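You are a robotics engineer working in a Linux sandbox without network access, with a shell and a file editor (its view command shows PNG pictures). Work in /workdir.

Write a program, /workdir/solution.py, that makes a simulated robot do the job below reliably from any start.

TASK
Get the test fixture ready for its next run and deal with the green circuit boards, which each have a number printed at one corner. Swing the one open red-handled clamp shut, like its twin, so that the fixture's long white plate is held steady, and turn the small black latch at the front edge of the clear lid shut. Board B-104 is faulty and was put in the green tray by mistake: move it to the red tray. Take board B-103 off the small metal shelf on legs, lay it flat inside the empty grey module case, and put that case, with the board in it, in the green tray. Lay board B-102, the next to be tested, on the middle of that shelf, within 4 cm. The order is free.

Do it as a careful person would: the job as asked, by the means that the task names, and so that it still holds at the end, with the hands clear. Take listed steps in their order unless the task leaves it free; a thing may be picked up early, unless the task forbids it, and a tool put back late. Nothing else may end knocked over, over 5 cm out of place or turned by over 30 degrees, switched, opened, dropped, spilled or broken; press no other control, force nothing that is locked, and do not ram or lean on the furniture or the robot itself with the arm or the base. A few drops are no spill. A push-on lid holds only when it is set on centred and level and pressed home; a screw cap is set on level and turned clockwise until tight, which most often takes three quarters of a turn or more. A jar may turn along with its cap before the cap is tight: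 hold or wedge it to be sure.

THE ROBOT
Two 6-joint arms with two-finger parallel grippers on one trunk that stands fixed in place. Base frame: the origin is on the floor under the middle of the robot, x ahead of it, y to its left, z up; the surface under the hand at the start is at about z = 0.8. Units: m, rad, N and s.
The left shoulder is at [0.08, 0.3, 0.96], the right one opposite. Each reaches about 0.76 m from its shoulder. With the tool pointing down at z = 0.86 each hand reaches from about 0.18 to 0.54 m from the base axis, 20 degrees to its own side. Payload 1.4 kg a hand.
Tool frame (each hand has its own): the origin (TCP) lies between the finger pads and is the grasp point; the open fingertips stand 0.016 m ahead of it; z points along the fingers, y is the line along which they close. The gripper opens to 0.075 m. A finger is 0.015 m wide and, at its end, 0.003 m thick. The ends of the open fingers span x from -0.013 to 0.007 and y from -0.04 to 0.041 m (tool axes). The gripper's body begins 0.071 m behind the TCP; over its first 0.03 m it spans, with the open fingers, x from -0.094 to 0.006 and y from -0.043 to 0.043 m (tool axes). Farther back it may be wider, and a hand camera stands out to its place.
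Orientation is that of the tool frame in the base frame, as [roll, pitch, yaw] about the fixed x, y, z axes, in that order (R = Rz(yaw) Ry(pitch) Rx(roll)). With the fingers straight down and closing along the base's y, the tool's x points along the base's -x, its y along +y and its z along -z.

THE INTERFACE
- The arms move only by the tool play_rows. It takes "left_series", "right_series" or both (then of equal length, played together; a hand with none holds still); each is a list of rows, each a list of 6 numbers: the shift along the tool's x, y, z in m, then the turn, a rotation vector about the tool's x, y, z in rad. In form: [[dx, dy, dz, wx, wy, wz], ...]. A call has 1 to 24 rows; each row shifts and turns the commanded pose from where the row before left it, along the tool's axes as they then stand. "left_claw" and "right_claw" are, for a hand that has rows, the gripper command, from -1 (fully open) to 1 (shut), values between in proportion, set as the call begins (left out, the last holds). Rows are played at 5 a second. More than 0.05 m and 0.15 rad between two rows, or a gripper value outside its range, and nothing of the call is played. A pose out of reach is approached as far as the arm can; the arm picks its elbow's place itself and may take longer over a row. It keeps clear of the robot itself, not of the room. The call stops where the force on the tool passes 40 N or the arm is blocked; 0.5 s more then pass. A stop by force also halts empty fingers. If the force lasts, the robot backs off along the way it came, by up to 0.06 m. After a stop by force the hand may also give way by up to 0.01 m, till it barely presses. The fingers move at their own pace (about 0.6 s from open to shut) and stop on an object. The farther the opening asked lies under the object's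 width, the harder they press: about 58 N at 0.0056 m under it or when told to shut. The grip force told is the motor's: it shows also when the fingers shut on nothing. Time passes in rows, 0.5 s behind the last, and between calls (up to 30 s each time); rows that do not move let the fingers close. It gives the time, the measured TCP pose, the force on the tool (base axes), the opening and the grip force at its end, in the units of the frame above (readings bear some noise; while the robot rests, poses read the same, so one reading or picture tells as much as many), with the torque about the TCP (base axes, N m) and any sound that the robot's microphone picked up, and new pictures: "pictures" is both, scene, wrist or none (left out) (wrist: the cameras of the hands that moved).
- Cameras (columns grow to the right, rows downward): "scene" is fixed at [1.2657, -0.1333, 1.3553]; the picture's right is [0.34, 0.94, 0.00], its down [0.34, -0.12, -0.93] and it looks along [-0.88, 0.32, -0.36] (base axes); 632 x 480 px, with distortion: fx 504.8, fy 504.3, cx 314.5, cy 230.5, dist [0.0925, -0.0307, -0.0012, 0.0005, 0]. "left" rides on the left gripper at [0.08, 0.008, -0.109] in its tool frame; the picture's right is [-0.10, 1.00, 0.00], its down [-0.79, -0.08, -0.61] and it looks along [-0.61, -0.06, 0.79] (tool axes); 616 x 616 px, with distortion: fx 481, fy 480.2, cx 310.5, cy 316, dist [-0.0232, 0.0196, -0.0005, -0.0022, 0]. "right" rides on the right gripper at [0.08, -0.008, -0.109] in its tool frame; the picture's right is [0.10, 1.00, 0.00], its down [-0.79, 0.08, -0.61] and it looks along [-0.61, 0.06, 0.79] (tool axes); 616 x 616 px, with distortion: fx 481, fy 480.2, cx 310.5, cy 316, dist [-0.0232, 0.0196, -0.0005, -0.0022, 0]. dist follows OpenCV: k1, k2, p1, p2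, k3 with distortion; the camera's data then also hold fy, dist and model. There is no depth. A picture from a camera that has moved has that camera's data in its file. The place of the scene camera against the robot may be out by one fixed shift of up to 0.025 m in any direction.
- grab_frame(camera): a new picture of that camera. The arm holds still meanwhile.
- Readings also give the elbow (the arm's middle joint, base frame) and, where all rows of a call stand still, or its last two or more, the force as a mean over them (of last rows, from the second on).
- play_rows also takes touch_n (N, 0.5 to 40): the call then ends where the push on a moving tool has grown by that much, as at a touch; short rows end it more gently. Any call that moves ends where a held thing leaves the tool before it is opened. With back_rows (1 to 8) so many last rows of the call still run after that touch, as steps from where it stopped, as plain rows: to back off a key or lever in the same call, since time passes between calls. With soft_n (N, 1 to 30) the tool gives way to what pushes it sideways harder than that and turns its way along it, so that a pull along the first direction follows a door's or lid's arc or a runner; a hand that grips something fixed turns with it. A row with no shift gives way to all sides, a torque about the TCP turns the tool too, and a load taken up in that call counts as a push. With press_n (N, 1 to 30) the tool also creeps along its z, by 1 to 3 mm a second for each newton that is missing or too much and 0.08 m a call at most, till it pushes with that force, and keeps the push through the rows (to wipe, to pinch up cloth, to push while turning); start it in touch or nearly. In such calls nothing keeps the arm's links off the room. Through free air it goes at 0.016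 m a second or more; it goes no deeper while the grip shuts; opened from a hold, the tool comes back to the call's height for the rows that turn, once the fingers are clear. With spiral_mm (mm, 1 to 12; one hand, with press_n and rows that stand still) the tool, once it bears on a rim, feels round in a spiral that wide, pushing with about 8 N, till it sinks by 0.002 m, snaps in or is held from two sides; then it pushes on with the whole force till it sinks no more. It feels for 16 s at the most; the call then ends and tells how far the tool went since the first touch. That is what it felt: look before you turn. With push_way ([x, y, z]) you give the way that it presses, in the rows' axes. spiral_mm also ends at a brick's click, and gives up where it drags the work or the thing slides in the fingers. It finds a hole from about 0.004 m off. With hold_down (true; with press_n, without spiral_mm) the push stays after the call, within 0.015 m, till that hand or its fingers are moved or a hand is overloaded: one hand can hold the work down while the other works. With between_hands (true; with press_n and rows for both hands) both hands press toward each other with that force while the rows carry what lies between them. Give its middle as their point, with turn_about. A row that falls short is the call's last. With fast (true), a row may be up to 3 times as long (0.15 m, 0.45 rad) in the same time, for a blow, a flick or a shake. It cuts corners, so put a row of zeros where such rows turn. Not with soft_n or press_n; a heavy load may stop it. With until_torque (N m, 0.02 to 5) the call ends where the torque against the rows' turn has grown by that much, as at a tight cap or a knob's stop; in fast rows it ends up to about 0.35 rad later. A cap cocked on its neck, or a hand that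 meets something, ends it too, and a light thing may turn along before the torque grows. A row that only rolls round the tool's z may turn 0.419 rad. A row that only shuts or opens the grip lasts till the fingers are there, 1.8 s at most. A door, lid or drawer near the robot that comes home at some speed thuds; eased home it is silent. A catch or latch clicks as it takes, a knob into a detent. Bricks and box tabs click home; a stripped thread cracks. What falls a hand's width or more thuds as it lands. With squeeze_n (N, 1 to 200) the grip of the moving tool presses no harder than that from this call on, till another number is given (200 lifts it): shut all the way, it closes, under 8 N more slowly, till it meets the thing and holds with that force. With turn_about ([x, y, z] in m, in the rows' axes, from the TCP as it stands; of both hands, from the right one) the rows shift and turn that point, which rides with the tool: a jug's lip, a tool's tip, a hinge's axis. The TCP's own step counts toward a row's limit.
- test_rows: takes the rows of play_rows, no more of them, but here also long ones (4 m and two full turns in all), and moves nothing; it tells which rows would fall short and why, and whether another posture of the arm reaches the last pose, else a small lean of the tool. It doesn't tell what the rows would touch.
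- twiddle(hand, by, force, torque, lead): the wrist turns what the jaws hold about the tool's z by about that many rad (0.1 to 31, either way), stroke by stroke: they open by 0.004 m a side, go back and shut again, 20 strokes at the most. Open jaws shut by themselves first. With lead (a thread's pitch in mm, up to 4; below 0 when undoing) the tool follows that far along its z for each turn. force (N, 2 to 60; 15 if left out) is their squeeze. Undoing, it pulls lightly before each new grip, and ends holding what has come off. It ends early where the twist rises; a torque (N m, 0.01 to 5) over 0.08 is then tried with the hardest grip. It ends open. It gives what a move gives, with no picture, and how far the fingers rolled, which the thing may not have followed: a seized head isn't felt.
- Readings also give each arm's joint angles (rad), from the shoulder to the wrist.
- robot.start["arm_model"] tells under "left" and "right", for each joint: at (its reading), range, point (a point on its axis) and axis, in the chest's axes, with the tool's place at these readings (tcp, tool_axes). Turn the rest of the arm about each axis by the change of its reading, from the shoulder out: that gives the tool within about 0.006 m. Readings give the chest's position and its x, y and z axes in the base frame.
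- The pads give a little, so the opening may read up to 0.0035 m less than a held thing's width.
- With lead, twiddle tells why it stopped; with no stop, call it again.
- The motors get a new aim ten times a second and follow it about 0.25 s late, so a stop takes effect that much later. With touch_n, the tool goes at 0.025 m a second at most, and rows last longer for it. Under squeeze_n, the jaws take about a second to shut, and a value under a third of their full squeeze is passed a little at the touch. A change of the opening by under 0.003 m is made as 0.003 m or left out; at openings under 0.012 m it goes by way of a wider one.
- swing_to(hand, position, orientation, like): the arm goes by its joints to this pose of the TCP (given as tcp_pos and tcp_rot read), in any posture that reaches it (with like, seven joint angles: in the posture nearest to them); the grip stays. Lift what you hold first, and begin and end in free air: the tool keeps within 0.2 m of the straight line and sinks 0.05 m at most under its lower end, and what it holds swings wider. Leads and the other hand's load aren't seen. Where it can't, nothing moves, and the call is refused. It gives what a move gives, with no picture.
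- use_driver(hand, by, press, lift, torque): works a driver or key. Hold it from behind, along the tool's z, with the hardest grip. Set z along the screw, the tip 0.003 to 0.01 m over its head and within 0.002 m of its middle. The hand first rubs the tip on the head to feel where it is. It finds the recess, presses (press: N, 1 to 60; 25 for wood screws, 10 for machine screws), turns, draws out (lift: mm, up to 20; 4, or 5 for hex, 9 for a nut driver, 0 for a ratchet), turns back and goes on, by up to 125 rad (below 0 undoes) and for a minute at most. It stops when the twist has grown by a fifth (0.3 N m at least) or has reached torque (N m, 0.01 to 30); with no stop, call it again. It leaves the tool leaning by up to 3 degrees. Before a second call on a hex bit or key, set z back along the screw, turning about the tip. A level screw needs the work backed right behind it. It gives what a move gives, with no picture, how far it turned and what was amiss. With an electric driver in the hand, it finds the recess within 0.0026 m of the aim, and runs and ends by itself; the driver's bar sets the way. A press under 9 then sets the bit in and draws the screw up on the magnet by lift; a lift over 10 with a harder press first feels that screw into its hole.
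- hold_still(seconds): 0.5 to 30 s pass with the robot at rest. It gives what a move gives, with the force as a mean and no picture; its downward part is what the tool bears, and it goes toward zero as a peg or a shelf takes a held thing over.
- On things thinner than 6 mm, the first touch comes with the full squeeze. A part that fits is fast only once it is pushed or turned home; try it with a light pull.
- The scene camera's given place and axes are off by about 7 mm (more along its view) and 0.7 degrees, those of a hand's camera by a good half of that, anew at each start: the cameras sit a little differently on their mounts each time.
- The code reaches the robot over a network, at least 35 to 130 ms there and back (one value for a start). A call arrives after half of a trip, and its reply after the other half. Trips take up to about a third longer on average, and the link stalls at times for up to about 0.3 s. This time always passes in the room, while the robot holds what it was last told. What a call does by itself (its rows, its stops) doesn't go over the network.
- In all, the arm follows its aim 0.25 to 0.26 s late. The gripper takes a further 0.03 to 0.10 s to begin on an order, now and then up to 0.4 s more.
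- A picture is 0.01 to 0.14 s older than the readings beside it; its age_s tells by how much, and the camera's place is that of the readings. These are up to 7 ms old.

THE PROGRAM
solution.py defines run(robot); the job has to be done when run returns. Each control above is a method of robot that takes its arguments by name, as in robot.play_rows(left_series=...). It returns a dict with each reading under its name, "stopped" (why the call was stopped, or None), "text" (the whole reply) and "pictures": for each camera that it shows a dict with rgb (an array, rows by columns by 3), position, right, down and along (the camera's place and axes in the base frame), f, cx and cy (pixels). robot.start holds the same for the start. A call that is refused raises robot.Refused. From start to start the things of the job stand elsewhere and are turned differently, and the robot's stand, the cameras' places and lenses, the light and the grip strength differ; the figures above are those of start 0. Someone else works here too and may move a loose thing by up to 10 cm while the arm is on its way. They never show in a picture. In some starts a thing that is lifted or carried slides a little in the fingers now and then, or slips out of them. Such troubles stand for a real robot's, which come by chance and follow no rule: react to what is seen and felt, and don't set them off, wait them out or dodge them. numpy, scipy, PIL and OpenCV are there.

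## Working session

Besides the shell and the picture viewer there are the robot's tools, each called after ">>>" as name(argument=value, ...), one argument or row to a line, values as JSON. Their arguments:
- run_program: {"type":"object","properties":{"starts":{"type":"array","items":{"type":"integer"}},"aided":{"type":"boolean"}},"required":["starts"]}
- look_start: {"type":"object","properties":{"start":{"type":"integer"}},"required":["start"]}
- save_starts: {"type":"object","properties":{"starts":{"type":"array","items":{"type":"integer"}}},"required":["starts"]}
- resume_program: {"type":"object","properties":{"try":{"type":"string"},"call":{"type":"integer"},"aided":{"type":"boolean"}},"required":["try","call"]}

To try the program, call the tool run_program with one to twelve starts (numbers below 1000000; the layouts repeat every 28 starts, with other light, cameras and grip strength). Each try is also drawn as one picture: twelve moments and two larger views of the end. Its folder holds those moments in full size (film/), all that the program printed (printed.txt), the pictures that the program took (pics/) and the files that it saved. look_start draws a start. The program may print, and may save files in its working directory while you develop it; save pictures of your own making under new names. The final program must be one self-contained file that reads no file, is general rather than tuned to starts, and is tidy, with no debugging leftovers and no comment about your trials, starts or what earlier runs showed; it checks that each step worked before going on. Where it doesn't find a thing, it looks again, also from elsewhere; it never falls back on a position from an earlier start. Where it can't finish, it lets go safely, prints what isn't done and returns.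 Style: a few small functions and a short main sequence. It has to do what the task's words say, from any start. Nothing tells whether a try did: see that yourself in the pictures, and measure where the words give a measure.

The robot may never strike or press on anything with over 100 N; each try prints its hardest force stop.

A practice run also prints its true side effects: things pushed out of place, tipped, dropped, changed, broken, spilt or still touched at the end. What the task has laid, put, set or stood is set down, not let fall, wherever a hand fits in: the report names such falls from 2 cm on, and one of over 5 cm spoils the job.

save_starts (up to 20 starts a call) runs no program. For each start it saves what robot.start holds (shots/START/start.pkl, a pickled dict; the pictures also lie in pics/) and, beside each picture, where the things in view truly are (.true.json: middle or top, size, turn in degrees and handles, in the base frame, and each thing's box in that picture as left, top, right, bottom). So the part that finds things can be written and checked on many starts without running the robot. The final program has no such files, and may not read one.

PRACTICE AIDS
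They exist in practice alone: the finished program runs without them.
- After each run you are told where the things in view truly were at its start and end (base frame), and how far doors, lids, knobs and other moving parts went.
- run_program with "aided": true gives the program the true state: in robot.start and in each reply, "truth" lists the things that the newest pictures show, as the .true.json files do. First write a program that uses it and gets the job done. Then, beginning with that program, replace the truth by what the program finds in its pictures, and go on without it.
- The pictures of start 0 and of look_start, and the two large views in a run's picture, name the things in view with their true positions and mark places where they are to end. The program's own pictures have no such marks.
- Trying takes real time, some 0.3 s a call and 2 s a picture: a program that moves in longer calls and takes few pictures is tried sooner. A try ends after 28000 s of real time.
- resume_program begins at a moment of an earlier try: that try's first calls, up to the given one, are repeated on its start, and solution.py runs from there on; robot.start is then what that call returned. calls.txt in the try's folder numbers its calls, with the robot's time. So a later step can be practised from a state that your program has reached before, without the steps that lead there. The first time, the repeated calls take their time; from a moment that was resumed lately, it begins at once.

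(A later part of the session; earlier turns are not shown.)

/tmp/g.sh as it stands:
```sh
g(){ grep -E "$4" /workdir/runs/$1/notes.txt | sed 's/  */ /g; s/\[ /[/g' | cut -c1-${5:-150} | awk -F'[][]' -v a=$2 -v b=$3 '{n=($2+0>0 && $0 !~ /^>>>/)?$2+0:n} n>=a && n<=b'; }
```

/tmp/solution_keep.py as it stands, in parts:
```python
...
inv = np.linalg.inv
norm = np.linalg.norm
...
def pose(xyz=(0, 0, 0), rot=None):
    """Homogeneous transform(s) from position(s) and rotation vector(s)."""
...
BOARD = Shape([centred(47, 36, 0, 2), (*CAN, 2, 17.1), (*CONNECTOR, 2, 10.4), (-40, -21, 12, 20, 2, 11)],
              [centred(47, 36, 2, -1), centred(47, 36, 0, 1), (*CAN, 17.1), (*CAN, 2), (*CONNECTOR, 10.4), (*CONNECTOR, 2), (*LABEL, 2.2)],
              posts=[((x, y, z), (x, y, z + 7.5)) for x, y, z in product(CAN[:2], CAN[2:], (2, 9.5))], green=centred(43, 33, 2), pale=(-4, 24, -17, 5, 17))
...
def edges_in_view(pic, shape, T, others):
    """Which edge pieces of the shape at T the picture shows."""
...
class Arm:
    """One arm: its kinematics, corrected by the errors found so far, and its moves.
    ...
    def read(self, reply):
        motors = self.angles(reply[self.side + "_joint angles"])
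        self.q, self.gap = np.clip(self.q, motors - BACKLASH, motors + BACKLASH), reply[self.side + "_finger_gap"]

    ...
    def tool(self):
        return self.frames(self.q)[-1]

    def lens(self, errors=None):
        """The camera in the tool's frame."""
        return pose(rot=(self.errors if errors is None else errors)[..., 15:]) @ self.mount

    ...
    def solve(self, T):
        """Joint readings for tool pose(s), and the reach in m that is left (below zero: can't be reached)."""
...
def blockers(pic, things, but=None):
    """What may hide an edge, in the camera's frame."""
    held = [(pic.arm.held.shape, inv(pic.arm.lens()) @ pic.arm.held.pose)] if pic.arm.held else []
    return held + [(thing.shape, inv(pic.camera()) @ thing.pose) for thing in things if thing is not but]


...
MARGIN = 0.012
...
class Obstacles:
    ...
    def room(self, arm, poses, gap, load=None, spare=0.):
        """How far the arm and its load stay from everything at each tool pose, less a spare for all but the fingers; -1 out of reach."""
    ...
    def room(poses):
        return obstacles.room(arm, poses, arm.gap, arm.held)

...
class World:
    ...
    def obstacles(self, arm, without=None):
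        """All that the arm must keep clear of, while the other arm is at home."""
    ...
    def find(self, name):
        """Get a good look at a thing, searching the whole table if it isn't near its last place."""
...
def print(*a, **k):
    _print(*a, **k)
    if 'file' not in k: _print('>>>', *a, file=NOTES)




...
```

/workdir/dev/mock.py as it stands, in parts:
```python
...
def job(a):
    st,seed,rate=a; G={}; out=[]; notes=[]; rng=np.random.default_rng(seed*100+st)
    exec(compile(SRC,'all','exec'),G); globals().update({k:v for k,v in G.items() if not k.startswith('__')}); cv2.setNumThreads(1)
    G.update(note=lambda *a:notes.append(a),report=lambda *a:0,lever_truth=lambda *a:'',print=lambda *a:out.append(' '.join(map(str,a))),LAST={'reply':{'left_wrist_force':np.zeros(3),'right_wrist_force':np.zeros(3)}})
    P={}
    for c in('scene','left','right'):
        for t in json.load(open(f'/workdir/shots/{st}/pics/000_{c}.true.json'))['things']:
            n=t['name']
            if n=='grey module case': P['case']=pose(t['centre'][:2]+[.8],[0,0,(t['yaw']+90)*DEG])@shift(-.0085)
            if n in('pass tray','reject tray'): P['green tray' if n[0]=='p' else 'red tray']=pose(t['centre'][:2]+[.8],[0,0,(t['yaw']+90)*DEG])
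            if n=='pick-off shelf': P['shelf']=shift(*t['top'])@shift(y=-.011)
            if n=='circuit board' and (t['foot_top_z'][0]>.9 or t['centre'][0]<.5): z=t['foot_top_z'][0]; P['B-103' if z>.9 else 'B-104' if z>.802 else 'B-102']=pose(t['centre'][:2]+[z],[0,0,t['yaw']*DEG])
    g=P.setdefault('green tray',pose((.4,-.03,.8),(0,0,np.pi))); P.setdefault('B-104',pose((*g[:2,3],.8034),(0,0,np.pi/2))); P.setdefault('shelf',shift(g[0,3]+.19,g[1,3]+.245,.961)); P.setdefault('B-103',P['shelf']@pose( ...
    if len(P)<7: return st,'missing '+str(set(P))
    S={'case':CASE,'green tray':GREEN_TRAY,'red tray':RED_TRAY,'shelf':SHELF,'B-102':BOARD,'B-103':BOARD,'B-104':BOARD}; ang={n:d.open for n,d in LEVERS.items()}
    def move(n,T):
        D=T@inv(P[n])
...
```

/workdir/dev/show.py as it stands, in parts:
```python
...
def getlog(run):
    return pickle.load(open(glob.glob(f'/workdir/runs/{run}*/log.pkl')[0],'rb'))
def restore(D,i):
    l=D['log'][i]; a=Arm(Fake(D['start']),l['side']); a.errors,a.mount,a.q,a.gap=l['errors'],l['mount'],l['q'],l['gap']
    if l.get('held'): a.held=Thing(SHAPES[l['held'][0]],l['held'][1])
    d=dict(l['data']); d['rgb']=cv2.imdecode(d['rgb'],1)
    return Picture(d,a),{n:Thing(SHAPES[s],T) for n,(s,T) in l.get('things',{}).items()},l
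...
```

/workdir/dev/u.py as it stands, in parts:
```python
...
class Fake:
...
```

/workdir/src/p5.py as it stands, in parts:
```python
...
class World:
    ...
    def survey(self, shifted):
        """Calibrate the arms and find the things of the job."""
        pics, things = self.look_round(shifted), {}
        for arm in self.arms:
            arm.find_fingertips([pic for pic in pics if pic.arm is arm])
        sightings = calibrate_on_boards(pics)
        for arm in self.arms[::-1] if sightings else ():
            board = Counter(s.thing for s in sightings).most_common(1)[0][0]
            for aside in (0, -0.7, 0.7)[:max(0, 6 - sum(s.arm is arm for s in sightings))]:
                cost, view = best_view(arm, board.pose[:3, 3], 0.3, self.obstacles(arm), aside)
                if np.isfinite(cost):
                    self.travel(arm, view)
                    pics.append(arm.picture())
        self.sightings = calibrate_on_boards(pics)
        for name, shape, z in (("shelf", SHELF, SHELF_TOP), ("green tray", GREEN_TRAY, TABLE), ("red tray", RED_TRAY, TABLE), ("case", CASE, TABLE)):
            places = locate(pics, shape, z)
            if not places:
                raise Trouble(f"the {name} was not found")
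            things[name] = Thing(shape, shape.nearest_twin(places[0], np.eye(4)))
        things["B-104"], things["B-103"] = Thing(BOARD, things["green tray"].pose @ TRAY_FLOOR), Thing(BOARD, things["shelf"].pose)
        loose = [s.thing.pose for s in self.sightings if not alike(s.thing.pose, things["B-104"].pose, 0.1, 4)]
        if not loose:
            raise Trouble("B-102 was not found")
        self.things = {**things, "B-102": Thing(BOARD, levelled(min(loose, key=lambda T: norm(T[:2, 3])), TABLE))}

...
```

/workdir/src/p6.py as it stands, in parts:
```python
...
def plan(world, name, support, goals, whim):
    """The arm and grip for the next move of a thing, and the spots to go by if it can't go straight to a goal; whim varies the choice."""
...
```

View /workdir/v/a.png

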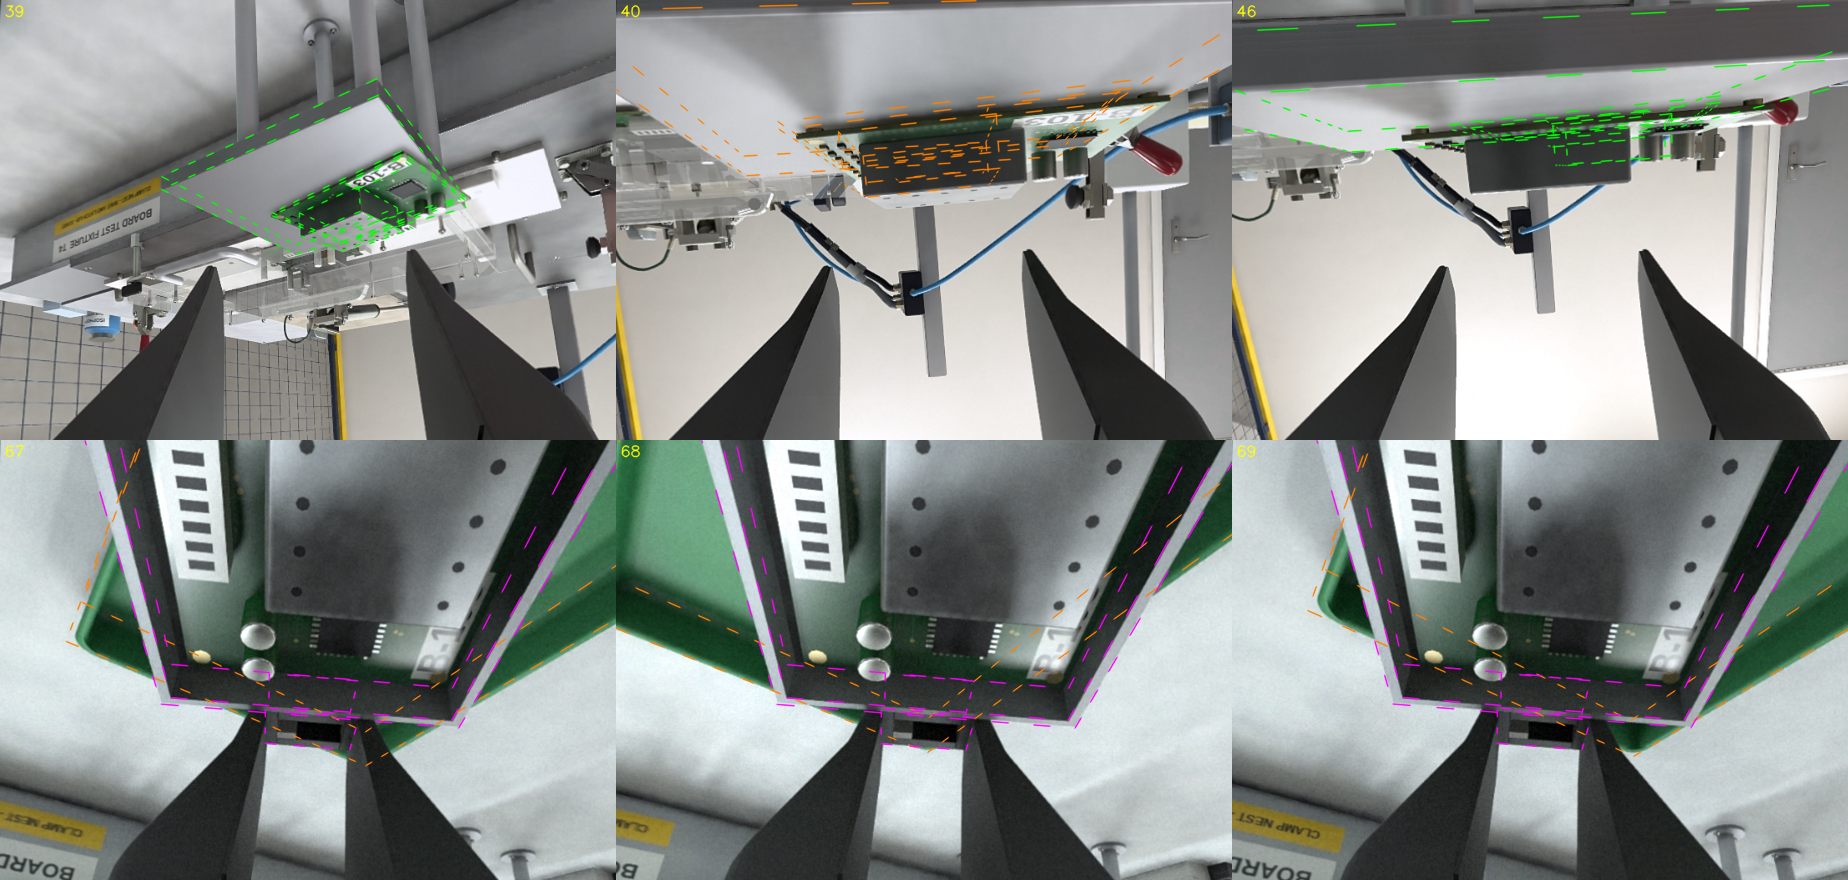

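```bash
cd /workdir; grep -hE "vantage" runs/01[78]*/notes.txt | sed 's/  */ /g; s/\[ /[/g' | awk '{print $NF}' | sort -n | tr '\n' ' '; echo; . /tmp/g.sh; g 018_start53 190 260 'vantage|look#|>>>|lower' 150; cat dev/t49.py; cat dev/t42.py
```

```text
0.00846 0.0236 0.131 0.131 0.147 0.149 0.172 0.19 0.19 0.19 0.19 0.201 0.201 0.236 0.236 0.256 0.261 0.261 0.264 0.278 0.279 0.29 0.291 0.291 0.295 0.297 0.308 0.308 0.308 0.323 0.34 0.346 0.352 0.379 0.494 0.523 0.539 0.562 0.563 0.573 0.592 
[194] look#66 r None | HELD tilt 1.1 [5.3 3.8 1.4]-0.1 tilt1
[194] vantage [-30. -30. 0.] 0.131
[196] look#67 r green tray | HELD tilt 1.2 [9. 2.8 0.7]0.5 tilt1
[196] vantage [-30. 0. 0.] 0.0236
[198] look#68 r green tray | HELD tilt 1.2 [8.1 2.4 0.3]0.5 tilt1
[198] vantage [0. -30. 0.] 0.00846
[200] look#69 r green tray | HELD tilt 0.1 [7.5 1.6 0.5]0.3
>>> case: the green tray is no longer where it was
[201] look#70 r None | HELD tilt 0.1 [7.5 1.6 0.5]0.3
[204] look#71 r None | B-104 0.63/0.33[3.7 8.4 0.2]0.1 | HELD tilt 0.3 [6.4 3.2 -0.1]-0.0
[205] lower 0.025 [0.1 0.1 22.8] [0. 0.2 -0.1]
[206] look#72 r None | HELD tilt 0.3 [5.5 3.3 0.3]0.1
[207] lower 0.02 [-0. 0.3 20.1] [0.1 0. 0.2]
[208] look#73 r None | HELD tilt 0.3 [6.1 4. 0.5]-0.2
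[209] lower 0.016 [-0.4 0.4 16.6] [-0.1 0.1 -0.1]
[210] lower 0.012 [-0.2 1.1 11.4] [-0.1 -0.2 -0. ]
[211] lower 0.006 [-0.8 0.1 3.9] [-0.2 0.2 -0.3]
[212] lower -0.001 [-0.5 0. 0.6] [-0. 0.1 -0.2]
[215] look#74 r case | case 0.56/0.32[5.9 2.9 0.8]0.2
[217] look#75 r green tray | green tray 0.60/0.41[7.4 1.8 0. ]0.3 | case 0.59/0.54[5.4 2.3 -0.4]0.3
[219] look#76 r case | case 0.59/0.31[5.5 2.9 0.1]0.4
[227] look#77 r None | B-104 0.54/0.34[4.1 9.2 0.4]0.2 | HELD tilt 0.4 [6.8 2.6 1.4]0.1
[227] vantage [-30. -30. 0.] 0.131
[229] look#78 r green tray | green tray 0.83/0.16[7.3 2.3 0. ]0.5 | HELD tilt 0.5 [8.2 2.1 0.1]0.3 tilt1
[231] look#79 r None | HELD tilt 0.9 [7.6 2.5 0. ]-0.4 tilt1
[232] lower 0.025 [2.1 -0.2 25.9] [-0. -0.2 0.1]
[233] look#80 r None | HELD tilt 0.1 [6.9 2.4 0.4]0.2
[234] lower 0.02 [0.6 1.1 19.6] [-0. -0. -0.1]
[235] look#81 r None | HELD tilt 0.3 [8. 2.5 0. ]-0.5
[236] lower 0.016 [-2.5 -0.8 13.3] [0.1 0.8 0.3]
[237] lower 0.012 [1.2 0.6 13.2] [0.2 -0.4 -0.1]
[238] lower 0.006 [-0.1 -0.1 6.1] [-0. -0.3 -0. ]
[239] lower -0.001 [-0.6 -0.7 1. ] [-0. -0.1 0.1]
[242] look#82 r case | case 0.76/0.32[6.8 1.7 0.4]0.3
[244] look#83 r green tray | green tray 0.61/0.42[8.8 1.6 0. ]-0.1 | case 0.65/0.75[7.1 2. 0.7]0.1
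"""near-fit scores at the true place and at wrong places, shelf pictures"""
from show import *
from p6 import *
from multiprocessing import Pool
cv2.setNumThreads(1)
np.set_printoptions(precision=2,suppress=True,linewidth=200)
def truths(l):
    tr=l['truth']; tr=tr['things'] if isinstance(tr,dict) else tr
    return [pose(t['centre'][:2]+[t['centre'][2]-.009],[0,0,t['yaw']*DEG]) for t in tr if t['name']=='circuit board' and 'yaw' in t and not t['tilt']]
def sc(pic,th,things):
    f=fit_near(pic,th,things)
    if not f.score: return 0,0,f
    a,b=pic.dbg; L=norm(b-a,axis=1); w=pic.dbgw; chance=(w.mean()-f.score)/(1-f.score)
    return f.score,(np.average(w,weights=L)-chance)/(1-chance),f
def job(run):
    D=getlog(run); out=[]; rng=np.random.default_rng(0)
    for i,l in enumerate(D['log']):
        w=l.get('wanted')
        if not w or w[0]!='B' or w not in l['things'] or l['things'][w][1][2,3]<.9: continue
        pic,things,l=restore(D,i); th=things[w]; c=truths(l); T=list(things.values())
        if not c or min(norm((P-th.pose)[:2,3]) for P in c)>.02: continue
        cam=inv(th.pose)@pic.camera(); elev=np.arcsin(cam[2,3]/norm(cam[:3,3]))/DEG
        if norm(cam[:3,3])>.2: continue
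        s=sc(pic,th,T); out.append((1,elev,*s[:2])); P=th.pose
        for k in range(5):
            a=rng.uniform(0,6.3); th.pose=shift(*rng.uniform(.02,.07)*np.array([np.cos(a),np.sin(a)]))@P@turn(2,rng.normal(0,.1))
            out.append((0,elev,*sc(pic,th,T)[:2]))
    return out
if __name__=='__main__':
    runs=[r.split('/')[-1] for r in sorted(glob.glob('/workdir/runs/01[57]_*'))]
    R=np.array(sum(Pool(2).map(job,runs,1),[]))
    for lo,hi in ((0,18),(18,90)):
        m=(R[:,1]>lo)&(R[:,1]<hi)
        for c in (2,3): print(lo,hi,'plain' if c==2 else 'by length','pos',(m&(R[:,0]==1)).sum(),np.percentile(R[m&(R[:,0]==1),c],[0,10,25,50]),'neg',np.percentile(R[m&(R[:,0]==0),c],[50,90,97,100]))
"""held bench"""
from show import *
from p6 import *
from multiprocessing import Pool
cv2.setNumThreads(1)
def job2(run):
    D=getlog(run); out=[]; rng=np.random.default_rng(1); H=[(i,l) for i,l in enumerate(D['log']) if l.get('held')]
    for i,l in H:
        if (run,i) not in GOLD: continue
        pic,things,l=restore(D,i); a=pic.arm; G=D['log'][GOLD[run,i]]['held'][1]; sh=a.held.shape
        grip=min(grips(sh),key=lambda g:norm(six(G@g.pose)*(1,1,1,.05,.05,.05)))
        for kind,d,sw in [('still',rng.normal(0,.001,3),0)]*1+[('small',np.array([rng.normal(0,.002),0,-rng.uniform(.002,.005)]),rng.normal(0,.02)),('big',np.array([rng.normal(0,.004),0,-rng.uniform(.006,.014)]),rng.normal(0,.05))]:
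            a.held=Load('x',sh,shift(*d)@turn(1,sw)@G,grip); t=time.time(); f=fit_held(pic)
            e=np.zeros(3) if f.pose is None else (a.lens()@f.pose-G)[:3,3]*1000
            out.append((run,i,kind+(' board' if sh is BOARD else ' case'),f.score,time.time()-t,*e))
    return out
GOLD={}
for run,groups in {'006_start4':[([23],23),(range(28,43,3),33)],'007_start0':[([23,24,25],24),([31,32,33],32),([38,39,40,41],41),([47,48,49,50],49),([72,73,74],73)],'007_start4':[([23,24,25],23),([31,32,33],32),([40,41,42,43,44],43),([51,52,53,54],53),([84,85,86],85)]}.items():
    for idx,g in groups:
        for i in idx: GOLD[run,i]=g
if __name__=='__main__':
    R=sum(Pool(2).map(job2,sorted({r for r,_ in GOLD}),1),[])
    for k in sorted({r[2] for r in R}):
        A=np.array([r[3:8] for r in R if r[2]==k]); ok=A[:,0]>.35; e=norm(A[:,2:],axis=1)
        print(f'{k:12s} n={len(A):3d} found {ok.mean():.2f} t {A[:,1].mean():.2f} err med {np.median(e[ok]):.1f} >2mm {(e[ok]>2).mean():.2f} bad:',sorted({f"{r[0][2]}{r[0][-1]}#{r[1]}:{r[3]:.2f}:{norm(r[5:8]):.0f}" for r in R if r[2]==k and (r[3]<.35 or norm(r[5:8])>2)})[:9])
```

```bash
cd /workdir; cat > dev/t52.py <<'E'
from show import *
from p6 import *
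class W(World):
    def __init__(s,arms,things): s.arms,s.things,s.drift=arms,things,np.zeros(3)
for run in sorted(glob.glob('/workdir/runs/01[78]_*')):
    run=run.split('/')[-1]; D=getlog(run); prev=None
    for i,l in enumerate(D['log']):
        if l.get('held') and l.get('wanted') in ('green tray','red tray') and not D['log'][i-1].get('wanted'):
            nxt=next(k for k in range(i+1,len(D['log'])) if not D['log'][k].get('wanted'))
            pic,things,l=restore(D,i); arm=pic.arm
            p2,_,_=restore(D,nxt); near=p2.arm.tool()
            other=Arm(Fake(D['start']),'left' if arm.side=='right' else 'right'); w=W([arm,other],things); thing=things[l['wanted']]
            lengthwise=np.ptp(thing.shape.ends[..., 0], axis=1) > 0
            def share(T):
                seen = edges_in_view(pic, thing.shape, inv(T @ arm.lens()) @ thing.pose, blockers(pic, []))
                return min(seen[lengthwise].mean(), seen[~lengthwise].mean())
            out=[]
            for steps,k in (((-.06,-.03,0,.03,.06),1),(np.linspace(-.12,.12,7),1),(np.linspace(-.12,.12,7),.6)):
                poses=pose(list(product(steps, steps, (0, 0.03, 0.06)))) @ near
                poses = poses[(w.obstacles(arm).room(arm, poses, arm.gap, arm.held) > MARGIN) & (arm.solve(poses)[1] > 0.003)]
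                T=max(poses,key=lambda T:share(T)-k*norm((T - near)[:3, 3] * (1, 1, 3)))
                out.append(f"{share(T):.2f}{((T-near)[:3,3]*1000).round().astype(int)}")
            print(run,i,l['wanted'],'got %.2f/%.2f'%(l['fits'][l['wanted']][0],l['fits'][l['wanted']][3]) if l['wanted'] in l['fits'] else 'MISS',*out)
E
./py dev/t52.py
```

```text
017_start28 25 red tray got 0.61/0.31 0.29[  0 -30   0] 0.32[  0 -40   0] 0.32[  0 -40   0]
017_start28 52 green tray got 0.52/0.29 0.27[60 60  0] 0.25[40 40  0] 0.25[40 40  0]
017_start36 36 red tray got 0.49/0.36 0.35[-30 -30   0] 0.31[-40 -40   0] 0.36[-40 -40  30]
017_start36 72 green tray got 0.49/0.34 0.31[0 0 0] 0.31[0 0 0] 0.31[0 0 0]
017_start38 25 red tray got 0.58/0.31 0.32[ 0 60  0] 0.29[ 0 40  0] 0.29[ 0 40  0]
017_start38 56 green tray got 0.46/0.33 0.33[0 0 0] 0.33[0 0 0] 0.33[0 0 0]
017_start41 31 red tray got 0.52/0.36 0.37[-30 -30   0] 0.38[-40 -40   0] 0.38[-40 -40   0]
017_start41 58 green tray got 0.50/0.34 0.32[  0 -30   0] 0.29[0 0 0] 0.29[0 0 0]
017_start45 25 red tray got 0.66/0.31 0.29[  0 -30   0] 0.34[  0 -40   0] 0.34[  0 -40   0]
017_start45 48 green tray got 0.63/0.23 0.21[ 30 -60   0] 0.25[ 40 -80   0] 0.25[ 40 -80   0]
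017_start53 25 red tray got 0.63/0.34 0.35[  0 -60   0] 0.27[  0 -40   0] 0.30[  0 -80   0]
017_start53 33 red tray got 0.74/0.32 0.32[  0 -30   0] 0.25[0 0 0] 0.29[  0 -40   0]
017_start53 113 green tray got 0.58/0.20 0.21[30 60  0] 0.23[40 80  0] 0.23[40 80  0]
018_start53 25 red tray got 0.70/0.37 0.36[  0 -60   0] 0.36[  0 -40   0] 0.36[  0 -40   0]
018_start53 33 red tray got 0.81/0.32 0.30[  0 -30   0] 0.27[0 0 0] 0.27[0 0 0]
018_start53 67 green tray MISS 0.19[-60   0   0] 0.17[-40   0   0] 0.17[-40   0   0]
018_start53 78 green tray got 0.83/0.16 0.17[-30 -30   0] 0.17[-40 -40   0] 0.17[-40 -40   0]
018_start61 28 red tray got 0.47/0.30 0.30[-30 -60   0] 0.21[  0 -40   0] 0.25[  0 -80   0]
018_start61 54 green tray got 0.47/0.27 0.29[ 30 -60   0] 0.25[  0 -40   0] 0.25[  0 -40   0]
018_start70 28 red tray got 0.67/0.39 0.36[-30 -60   0] 0.36[-40 -80   0] 0.36[-40 -80   0]
018_start70 64 green tray got 0.52/0.34 0.33[0 0 0] 0.33[0 0 0] 0.33[0 0 0]
018_start74 25 red tray got 0.67/0.34 0.32[-30  60   0] 0.30[-40  40   0] 0.30[-40  40   0]
018_start74 54 green tray got 0.41/0.29 0.25[  0 -60   0] 0.27[ 40 -80   0] 0.27[ 40 -80   0]
018_start75 25 red tray got 0.67/0.26 0.25[  0 -60   0] 0.27[  0 -80   0] 0.27[  0 -80   0]
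018_start75 50 green tray got 0.37/0.27 0.25[ 30 -60   0] 0.25[-40 -40   0] 0.25[-40 -40   0]
018_start82 25 red tray got 0.61/0.27 0.27[  0 -60   0] 0.25[  0 -80   0] 0.25[  0 -80   0]
018_start82 52 green tray got 0.44/0.27 0.21[  0 -60   0] 0.23[  0 -40   0] 0.23[  0 -40   0]
```

```bash
cd /workdir; grep -E "PLAN|>>>|look#|MOVED|held" runs/018_start70/notes.txt | sed 's/  */ /g; s/\[ /[/g' | cut -c1-150 | awk '/look#4[0-9]|look#5[0-2]/{p=1} p' | head -40;  ./py dev/show.py 018_start70 43 44 45 46 47 48
```

```text
[111] look#40 l B-103 | shelf 0.67/0.35[-4.8 -0.4 1.5]0.4 | B-103 0.60/0.47[-4.1 -0. 2.1]0.5
[113] look#41 l case | case 0.52/0.72[-4.9 0.9 1.5]0.4
[115] look#42 l B-103 | shelf 0.55/0.65[-3. 1. 1.5]0.5 | B-103 0.69/0.55[-0.8 0.7 0.7]0.5
[115] PLAN B-103 left 0.0458 40 False [1.4 1.7 1.7]
[117] look#43 l B-103 | shelf 0.77/0.36[-2.9 0.2 0.7]0.3 | B-103 0.65/0.50[-1.9 0.6 1. ]0.6
[124] held 0.52/0.29 [8.3 -0.3 -2.6]
[124] look#44 l None | shelf 0.64/0.31[-3.2 -0.1 0.5]0.2 | HELD tilt 14.0 [-12.1 0.1 -1.6]0.1 tilt1
>>> B-103: the goal is out of reach with this grip
[125] held 0.59/0.26 [5.2 -0. -9. ]
[125] look#45 l None | shelf 0.65/0.31[-4.3 0.1 0.3]0.4 | HELD tilt 15.8 [-21.9 0.1 2.1]0.0 tilt1
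[127] held 0.69/0.30 [-14.9 0. 13.1]
[127] look#46 l None | shelf 0.77/0.34[-2.2 0.5 1. ]0.6 | HELD tilt 14.7 [1.9 1.3 2.5]0.5 tilt15
[129] held 0.52/0.30 [0.1 0.1 -0.1]
[129] look#47 l None | HELD tilt 0.3 [-1.4 1.7 0.1]0.6
[131] held 0.55/0.30 [-0. -0.1 -0.1]
[131] look#48 l None | HELD tilt 0.1 [-0.3 1.6 1. ]0.5
[138] look#49 l B-103 | shelf 0.65/0.45[-4. 0.7 0.5]0.6 | B-103 0.65/0.50[-1.8 0.9 1. ]0.2
[140] look#50 l case | case 0.51/0.72[-5.4 1.6 0.8]0.5
[142] look#51 l B-103 | shelf 0.53/0.57[-2.3 0.7 -0.6]0.8 | B-103 0.67/0.55[-1.2 1.2 -0.2]0.4
[142] PLAN B-103 left 0.0458 40 False [1.7 1.7 1.7]
[144] look#52 l B-103 | shelf 0.62/0.46[-2.4 0.3 0.2]0.5 | B-103 0.65/0.50[-1.4 0.5 0.7]0.1
[152] held 0.52/0.30 [0.5 -0.2 -0.1]
[152] look#53 l None | HELD tilt 0.6 [-1.7 0.2 2. ]0.4
[155] held 0.69/0.31 [0.1 0.1 0.1]
[155] look#54 l case | case 0.59/0.64[-4.2 1.6 0.4]0.4 | HELD tilt 0.4 [-3.7 -0.1 0.8]-0.3 tilt1
[157] held 0.68/0.30 [0. -0. -0.1]
[157] look#55 l None | case 0.54/0.49[-4.4 1.8 0.8]0.5 | fused [-4.6 1.6 0.3]0.5 | HELD tilt 0.6 [-3.6 -0. 0.4]0.5 tilt1
[159] held 0.69/0.30 [-0.1 -0. -0. ]
[159] look#56 l None | case 0.49/0.32[-5.1 1.6 0.3]0.1 | fused [-4.7 1.5 0.4]0.5 | HELD tilt 0.6 [-3.9 -0.5 0.4]-0.5
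[161] held 0.70/0.30 [0.2 -0. -0.2]
[161] look#57 l None | case 0.53/0.31[-5.2 2. 0.3]0.6 | fused [-4.7 1.5 0.4]0.5 | HELD tilt 0.1 [-4.1 0.1 0.9]-0.4 tilt1
[168] look#58 l B-103 | green tray 0.80/0.34[-2.8 -2.5 0. ]0.2 | case 0.53/0.56[-4.2 -2.2 -1.2]0.5 | B-103 0.74/0.38[-3.6 2.2 1.4]0.5
[170] look#59 l case | case 0.47/0.72[-5.1 1.3 1.2]0.5 | B-103 0.57/0.58[-4.9 1.2 0.6]0.4
[172] look#60 l green tray | green tray 0.56/0.47[-2.5 0.3 0. ]-0.0
[174] look#61 l case | case 0.52/0.79[-4.2 1.7 1.2]0.6
[174] PLAN case left 0.026 20 False [0.7 0.8 0.8]
[177] look#62 l case | case 0.50/0.46[-4.1 1. 1.1]0.6
[185] held 0.00/0.00
[185] look#63 l None | HELD tilt 0.8 [-3.4 0.8 1.5]0.4 tilt1
[187] held 0.00/0.00
```

View /workdir/v/a.png

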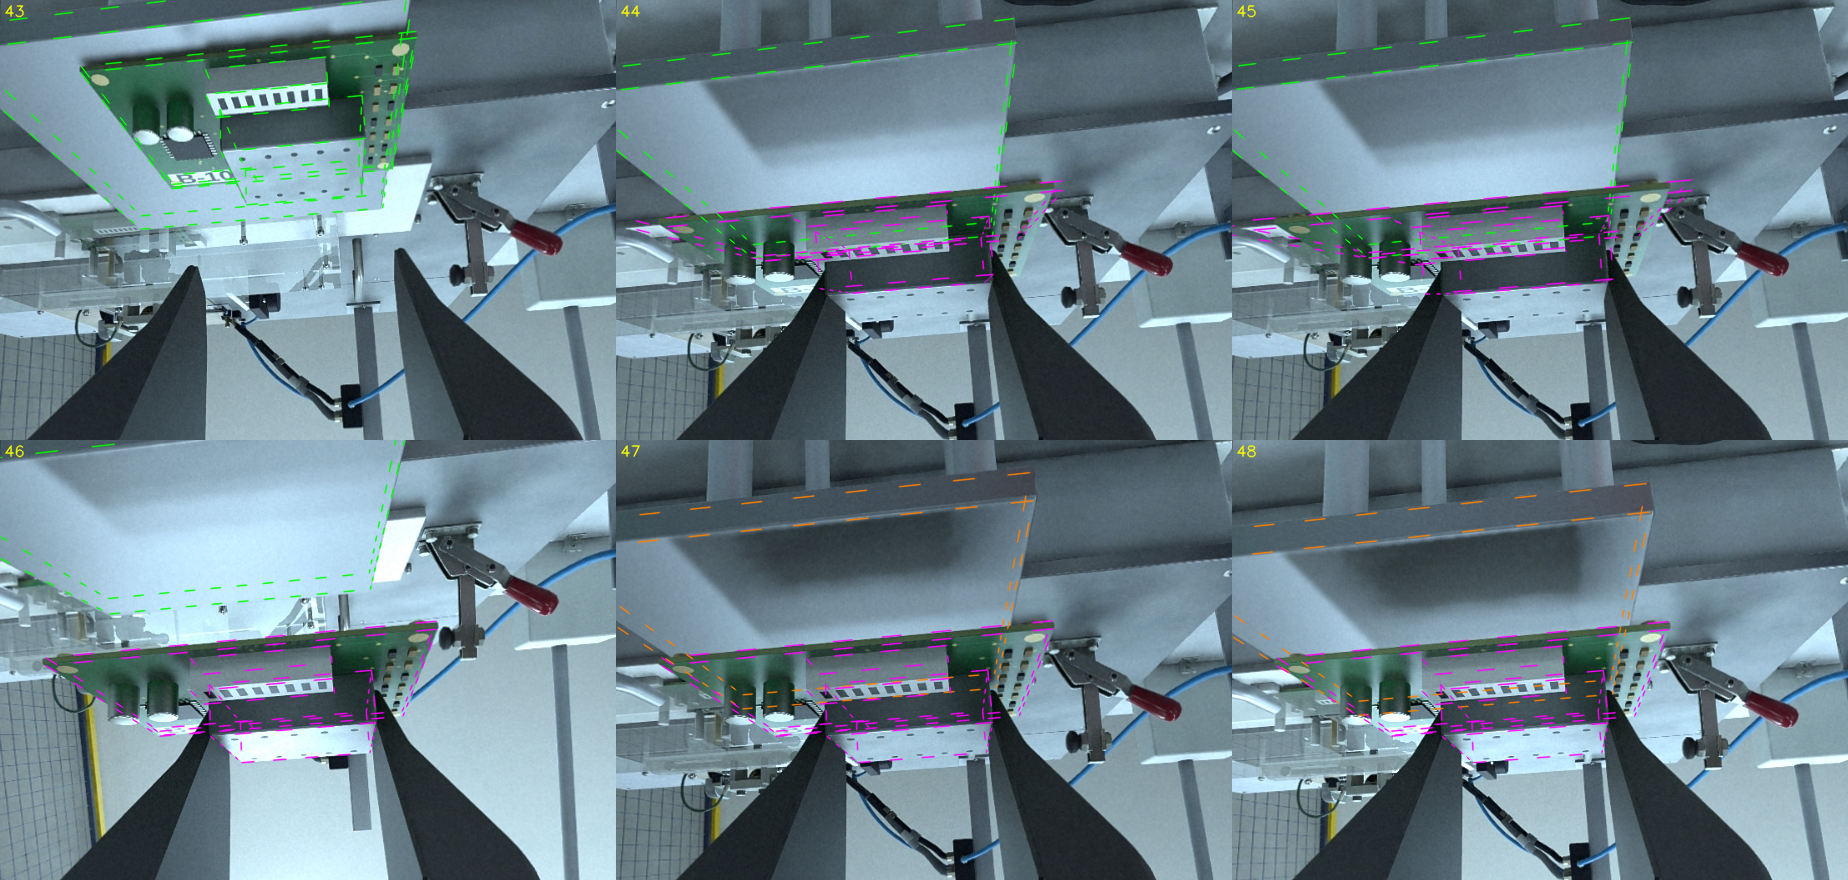

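```bash
cd /workdir; cat > dev/t53.py <<'E'
from show import *
from p6 import *
def truths(l,shape):
    tr=l['truth']; tr=tr['things'] if isinstance(tr,dict) else tr
    n='circuit board' if shape is BOARD else 'grey module case'
    return [t for t in tr if t['name']==n]
import collections
miss=collections.Counter(); tot=collections.Counter()
for run in sorted(glob.glob('/workdir/runs/01[3-8]_*')):
    if not glob.glob(run+'/log.pkl'): continue
    run=run.split('/')[-1]; L=open(f'/workdir/runs/{run}/notes.txt').read().split('\n'); plan=None
    for k,l in enumerate(L):
        if 'PLAN' in l: plan=l.split()[2:6]; plan=(plan[0][0],plan[2],plan[3])
        if '] held' in l:
            tot[plan]+=1; miss[plan]+='0.00/' in l
            if '0.00/' in l: continue
            d=np.array(l[l.rindex('[')+1:-1].split(),float)
            if norm(d)>2: print(run,plan,l,'|',L[k+1][L[k+1].find('look#'):][:8],L[k+1][L[k+1].find('HELD'):])
for k in sorted(tot): print(k,tot[k],miss[k])
E
./py dev/t53.py | sed 's/  */ /g; s/\[ /[/g'
```

```text
015_start0 ('B', '0.0458', '20') [60] held 0.60/0.33 [-2.6 -0.5 -0.1] | look#24 HELD tilt 0.9 [7.2 -0.5 2.2]-0.5 tilt1
015_start0 ('B', '0.0582', '40') [92] held 0.68/0.39 [-1.8 0.1 2.1] | look#33 HELD tilt 1.0 [6.6 -0.6 1.2]-0.2 tilt1
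015_start0 ('B', '0.0582', '40') [327] held 0.70/0.33 [-3.5 -0.5 1.1] | look#93 HELD tilt 1.1 [3.9 0.6 1.2]-0.1 tilt1
015_start17 ('B', '0.0458', '50') [94] held 0.54/0.28 [3.2 -0.2 -5.2] | look#36 HELD tilt 5.1 [-11.1 -3.6 1.2]0.2 tilt2
015_start17 ('B', '0.0458', '50') [95] held 0.64/0.54 [2.2 0.2 14.6] | look#37 HELD tilt 15.3 [-1.7 -5.1 -11.4]0.2 tilt2
015_start17 ('B', '0.0458', '50') [99] held 0.68/0.54 [-6.3 0. 12.4] | look#39 HELD tilt 0.3 [16.7 -18.9 -8.2]-0.3 tilt13
015_start17 ('B', '0.0458', '40') [121] held 0.50/0.32 [-1.5 -0.1 1.7] | look#45 HELD tilt 1.5 [-7.7 -2.9 1.8]-0.3 tilt1
015_start17 ('B', '0.0458', '40') [124] held 0.59/0.29 [7.3 0.1 0.4] | look#46 HELD tilt 11.9 [-10.8 -0.1 -4.4]0.5
015_start17 ('B', '0.0458', '40') [126] held 0.70/0.54 [8.6 -0. 6.1] | look#47 HELD tilt 13.7 [-10.6 -2.1 -16. ]-0.0 tilt11
015_start17 ('B', '0.0458', '40') [143] held 0.42/0.31 [-14.8 0.1 3.4] | look#51 HELD tilt 16.5 [4.4 -10.4 -3. ]0.2 tilt25
015_start17 ('B', '0.0458', '40') [146] held 0.63/0.32 [-0.3 -0.4 -11. ] | look#52 HELD tilt 8.6 [-6.8 -5.4 1. ]-0.3 tilt9
015_start17 ('B', '0.0458', '50') [168] held 0.57/0.29 [2.2 -0.3 1.7] | look#58 HELD tilt 4.6 [-8.3 -2.7 -0.4]-0.6 tilt1
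015_start17 ('B', '0.0458', '50') [171] held 0.67/0.53 [3. 0.1 13. ] | look#60 HELD tilt 10.3 [1.6 -7.3 -10.1]0.4 tilt3
015_start17 ('B', '0.0458', '40') [192] held 0.59/0.29 [5.3 -0.6 0. ] | look#66 HELD tilt 14.0 [-14.3 -0.4 -3.3]-0.7 tilt3
015_start17 ('B', '0.0458', '40') [195] held 0.58/0.32 [-7. 0.3 0.2] | look#67 HELD tilt 10.7 [-10.4 -5. 0.1]-0.0 tilt11
015_start17 ('B', '0.0458', '50') [334] held 0.64/0.49 [-0.9 -0. 17.4] | look#98 HELD tilt 12.3 [-18.6 -15.4 -9.8]-0.2 tilt1
015_start17 ('B', '0.0458', '50') [337] held 0.66/0.48 [-4.2 0. 8.3] | look#99 HELD tilt 0.3 [11.5 -23.8 -6.6]0.4 tilt12
015_start17 ('B', '0.0458', '50') [354] held 0.60/0.49 [-1. 0. 18.7] | look#104 HELD tilt 12.3 [2.5 -15.5 -8.5]0.1 tilt1
015_start17 ('B', '0.0458', '50') [356] held 0.68/0.49 [-5.8 -0. 11.1] | look#105 HELD tilt 0.5 [15. -25.8 -6.3]-0.5 tilt11
015_start17 ('B', '0.0458', '50') [375] held 0.61/0.49 [-1.8 -0. 18.4] | look#110 HELD tilt 12.3 [2.1 -14.1 -9.7]-0.2 tilt1
015_start17 ('B', '0.0458', '50') [379] held 0.68/0.48 [-0.5 0. 5.7] | look#112 HELD tilt 0.5 [9.4 -22. -9.1]0.1 tilt12
015_start17 ('B', '0.0458', '50') [384] held 0.59/0.50 [-8.4 -0. 11. ] | look#113 HELD tilt 0.7 [19.1 -31.7 -5.7]-0.3 tilt12
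015_start17 ('B', '0.0458', '50') [403] held 0.64/0.49 [-1.6 0. 18. ] | look#118 HELD tilt 12.6 [1.9 -13.6 -10.3]-0.1 tilt1
015_start17 ('B', '0.0458', '50') [405] held 0.67/0.49 [-6.4 -0. 12. ] | look#119 HELD tilt 0.5 [14.3 -26.6 -6.6]-0.1 tilt12
015_start17 ('B', '0.0458', '50') [420] held 0.58/0.49 [-1.8 -0. 17.6] | look#124 HELD tilt 12.3 [2.3 -13.2 -9.7]0.3
015_start17 ('B', '0.0458', '50') [422] held 0.50/0.31 [-6.4 -0.4 -1.8] | look#125 HELD tilt 6.8 [5.4 -17.2 1.1]-0.5 tilt11
015_start17 ('B', '0.0458', '50') [426] held 0.68/0.49 [4.1 0.5 10.9] | look#126 HELD tilt 7.9 [7.9 -22.5 -12.1]-0.4 tilt4
015_start17 ('B', '0.0458', '50') [446] held 0.63/0.49 [-2.5 0. 17.7] | look#131 HELD tilt 12.5 [3.2 -15.5 -9.7]-0.6 tilt1
015_start17 ('B', '0.0458', '50') [450] held 0.70/0.49 [-0.7 0. 6.2] | look#133 HELD tilt 0.2 [9.5 -24.4 -7.4]-0.5 tilt12
015_start17 ('B', '0.0458', '50') [455] held 0.61/0.48 [-3.4 -0. 1.5] | look#134 HELD tilt 0.5 [13. -25.1 -5.9]-0.3 tilt12
015_start17 ('B', '0.0458', '50') [470] held 0.59/0.49 [-1. -0. 13.7] | look#138 HELD tilt 12.8 [-0.6 -12.4 -8.7]-0.3 tilt1
015_start17 ('B', '0.0458', '50') [472] held 0.66/0.49 [-6.6 0. 12.5] | look#139 HELD tilt 0.5 [13.2 -25. -6.9]-0.5 tilt12
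015_start17 ('B', '0.0458', '50') [490] held 0.55/0.38 [2.6 -0. 9.3] | look#143 HELD tilt 11.7 [-4.3 -8.5 -7.5]-0.7 tilt1
015_start17 ('B', '0.0458', '50') [492] held 0.49/0.31 [-10.3 -0.1 5.3] | look#144 HELD tilt 6.8 [5. -17.5 0.9]-0.9 tilt11
015_start8 ('B', '0.0458', '60') [90] held 0.53/0.53 [-3.5 -0. 4.3] | look#38 HELD tilt 1.8 [-3.3 2.4 1.5]0.3 tilt1
015_start8 ('B', '0.0458', '60') [97] held 0.47/0.22 [-3.9 0.1 4.8] | look#40 HELD tilt 1.5 [4. 0.7 1.8]0.0 tilt1
015_start8 ('B', '0.0458', '60') [102] held 0.50/0.52 [-5.1 -0.1 11.2] | look#41 HELD tilt 1.6 [16.2 1.3 0.7]0.1 tilt1
015_start8 ('B', '0.0458', '60') [107] held 0.46/0.53 [-2.9 0. 5.1] | look#42 HELD tilt 0.3 [21.9 1. 0.4]0.1 tilt1
015_start8 ('B', '0.0458', '50') [132] held 0.71/0.52 [1.5 0.1 15.4] | look#48 HELD tilt 14.5 [3.1 0.1 -11.6]0.4 tilt1
015_start8 ('B', '0.0458', '50') [156] held 0.51/0.30 [6. -0.1 3.9] | look#55 HELD tilt 6.4 [-10.9 -0.8 -1.6]-0.0 tilt1
015_start8 ('B', '0.0458', '50') [159] held 0.66/0.54 [3.4 0.2 13.3] | look#57 HELD tilt 11.5 [-0.5 -0.6 -10.9]0.1 tilt4
015_start8 ('B', '0.0458', '50') [180] held 0.56/0.27 [1.9 -0.2 1.1] | look#63 HELD tilt 5.2 [-9. -1. -0.1]0.1 tilt2
015_start8 ('B', '0.0458', '50') [181] held 0.65/0.54 [7.4 0.2 3.3] | look#64 HELD tilt 15.0 [-11.3 -0.8 -7.9]0.1 tilt2
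015_start8 ('B', '0.0458', '50') [209] held 0.57/0.28 [1.2 -0.3 -2.6] | look#74 HELD tilt 5.6 [-8.5 -2. 0.3]-0.2 tilt2
015_start8 ('B', '0.0458', '50') [210] held 0.71/0.52 [1.3 0.3 15.4] | look#75 HELD tilt 15.2 [2.2 -1.6 -10.9]-0.2 tilt2
015_start8 ('B', '0.0458', '50') [212] held 0.62/0.53 [0.8 0. 1.9] | look#76 HELD tilt 1.2 [6.5 -8.9 -7.2]0.3 tilt11
015_start8 ('B', '0.0458', '50') [235] held 0.58/0.23 [7.7 -0.2 -7.9] | look#82 HELD tilt 8.0 [-18.4 4.6 -0.3]0.1 tilt1
015_start8 ('B', '0.0458', '50') [242] held 0.59/0.28 [-5.7 -0.1 10.5] | look#85 HELD tilt 2.7 [-7.4 -2.3 0.5]0.1 tilt6
015_start8 ('B', '0.0458', '50') [271] held 0.36/0.38 [4. -1. 12.8] | look#93 HELD tilt 3.4 [-2.5 -4.3 -1.4]0.2 tilt4
015_start8 ('B', '0.0458', '50') [274] held 0.37/0.36 [2. 1.2 -6.6] | look#94 HELD tilt 0.8 [-9.8 -2.3 1.4]-0.3 tilt2
015_start8 ('B', '0.0458', '50') [278] held 0.39/0.35 [0.9 -0.3 -2.3] | look#96 HELD tilt 0.6 [-10.2 1.1 1.5]0.1 tilt2
015_start8 ('B', '0.0458', '50') [281] held 0.40/0.37 [-2.5 0.4 4.6] | look#98 HELD tilt 0.6 [-10.7 -6.9 2.8]0.4 tilt2
015_start8 ('B', '0.0458', '50') [283] held 0.57/0.36 [1.9 -0.2 -2.2] | look#99 HELD tilt 1.2 [-11.9 -4.4 3.3]0.0 tilt2
015_start8 ('B', '0.0458', '30') [304] held 0.60/0.31 [-1.7 -0.4 1.1] | look#105 HELD tilt 1.5 [-12.3 -1.9 2.7]0.1 tilt1
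015_start8 ('B', '0.0458', '50') [383] held 0.59/0.28 [3.3 0.2 1.2] | look#119 HELD tilt 4.5 [-12.1 -2.3 -1.1]0.4 tilt1
015_start8 ('B', '0.0458', '50') [387] held 0.69/0.55 [4.6 -0.2 11.5] | look#121 HELD tilt 11.6 [-3.1 3. -10.7]0.2 tilt3
015_start8 ('B', '0.0582', '50') [413] held 0.60/0.33 [-2.1 -0.7 -0.3] | look#127 HELD tilt 0.8 [-8.9 -3.1 1.4]0.3 tilt1
015_start8 ('B', '0.0458', '50') [562] held 0.69/0.27 [-2.1 -0.3 2.5] | look#179 HELD tilt 0.9 [-13.8 -1.9 2.4]-0.4
015_start8 ('B', '0.0458', '50') [565] held 0.54/0.28 [2.8 0.1 0.2] | look#180 HELD tilt 4.9 [-10. -2.1 -2.8]0.1 tilt1
017_start28 ('B', '0.0582', '40') [92] held 0.65/0.38 [-1.3 0.1 2.4] | look#34 HELD tilt 0.9 [5.1 0.2 2.2]-0.1 tilt1
017_start28 ('c', '0.0032', '10') [147] held 0.60/0.27 [-2.5 -0.5 10.3] | look#51 HELD tilt 3.7 [5.3 -0.8 -8.7]0.1 tilt1
017_start28 ('c', '0.0032', '10') [155] held 0.65/0.25 [1.3 0.3 -9.8] | look#55 HELD tilt 3.4 [2.6 0.5 1.1]0.0 tilt3
017_start28 ('B', '0.0582', '40') [234] held 0.58/0.33 [-2.3 -0.6 1.9] | look#69 HELD tilt 0.6 [2.7 1.7 0.9]0.6 tilt1
017_start36 ('B', '0.0458', '20') [71] held 0.60/0.33 [-2.7 0.3 1.2] | look#27 HELD tilt 1.1 [-9.5 -1.3 2.9]-0.3 tilt1
017_start36 ('B', '0.0458', '40') [181] held 0.50/0.31 [-0.9 -0.2 2. ] | look#58 HELD tilt 1.0 [-8.9 -1.4 1.6]-0.6 tilt1
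017_start45 ('B', '0.0458', '0') [229] held 0.62/0.33 [-2.4 -0.5 1.9] | look#65 HELD tilt 2.2 [-11.9 -0.2 -1. ]-0.2 tilt1
017_start45 ('B', '0.0458', '0') [233] held 0.67/0.33 [1.3 0.8 -1.7] | look#67 HELD tilt 2.0 [-13.6 -3.1 0.4]-0.4 tilt1
017_start53 ('B', '0.0458', '30') [58] held 0.58/0.35 [-2.3 0.1 0.2] | look#24 HELD tilt 1.4 [5.8 3.8 1.3]-0.1 tilt1
018_start53 ('B', '0.0458', '30') [59] held 0.62/0.33 [-2.4 0.2 0.3] | look#24 HELD tilt 1.3 [3.3 4.6 1.2]0.5 tilt1
018_start61 ('c', '0.0032', '20') [153] held 0.59/0.28 [-2.7 -0. 0.4] | look#53 HELD tilt 1.1 [-12.8 0.7 1.4]0.4 tilt1
018_start61 ('B', '0.0458', '40') [243] held 0.73/0.28 [-2.2 -0.2 2. ] | look#71 HELD tilt 1.0 [-14.1 0.4 1.3]0.2 tilt1
018_start70 ('B', '0.0458', '40') [124] held 0.52/0.29 [8.3 -0.3 -2.6] | look#44 HELD tilt 14.0 [-12.1 0.1 -1.6]0.1 tilt1
018_start70 ('B', '0.0458', '40') [125] held 0.59/0.26 [5.2 -0. -9. ] | look#45 HELD tilt 15.8 [-21.9 0.1 2.1]0.0 tilt1
018_start70 ('B', '0.0458', '40') [127] held 0.69/0.30 [-14.9 0. 13.1] | look#46 HELD tilt 14.7 [1.9 1.3 2.5]0.5 tilt15
018_start74 ('B', '0.0582', '40') [63] held 0.67/0.33 [-3.2 -0.3 2.4] | look#24 HELD tilt 1.7 [-6.9 3.6 2.2]0.4 tilt2
018_start74 ('c', '0.0032', '20') [164] held 0.67/0.31 [-3.7 0.4 3.4] | look#53 HELD tilt 1.7 [-5. 4.2 0.5]0.2 tilt1
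018_start75 ('c', '0.0032', '20') [150] held 0.71/0.26 [-2.6 -0. 1.9] | look#49 HELD tilt 2.6 [-3.3 -1.4 -0.2]-0.3 tilt2
018_start75 ('B', '0.0458', '10') [243] held 0.68/0.33 [-1.8 -0.3 1.2] | look#67 HELD tilt 0.6 [-3.3 -1.7 2.3]0.1
018_start82 ('B', '0.0458', '40') [58] held 0.70/0.29 [-2.2 0.2 0.3] | look#24 HELD tilt 0.9 [1.7 -0.8 1.1]0.3 tilt1
018_start82 ('B', '0.0458', '40') [60] held 0.68/0.32 [1.7 0.1 2.3] | look#25 HELD tilt 0.1 [-0.1 0.8 3.4]0.3
018_start82 ('c', '0.0032', '20') [151] held 0.73/0.29 [-2. 0.3 1. ] | look#51 HELD tilt 2.8 [-1.2 -1.3 0.8]-0.7 tilt2
('B', '0.0458', '0') 14 0
('B', '0.0458', '10') 63 0
('B', '0.0458', '20') 32 0
('B', '0.0458', '30') 24 0
('B', '0.0458', '40') 85 1
('B', '0.0458', '50') 82 0
('B', '0.0458', '60') 5 0
('B', '0.0582', '40') 24 0
('B', '0.0582', '50') 4 0
('c', '0.0032', '10') 23 0
('c', '0.0032', '20') 20 0
('c', '0.026', '20') 36 23
('c', '0.026', '30') 5 5
```

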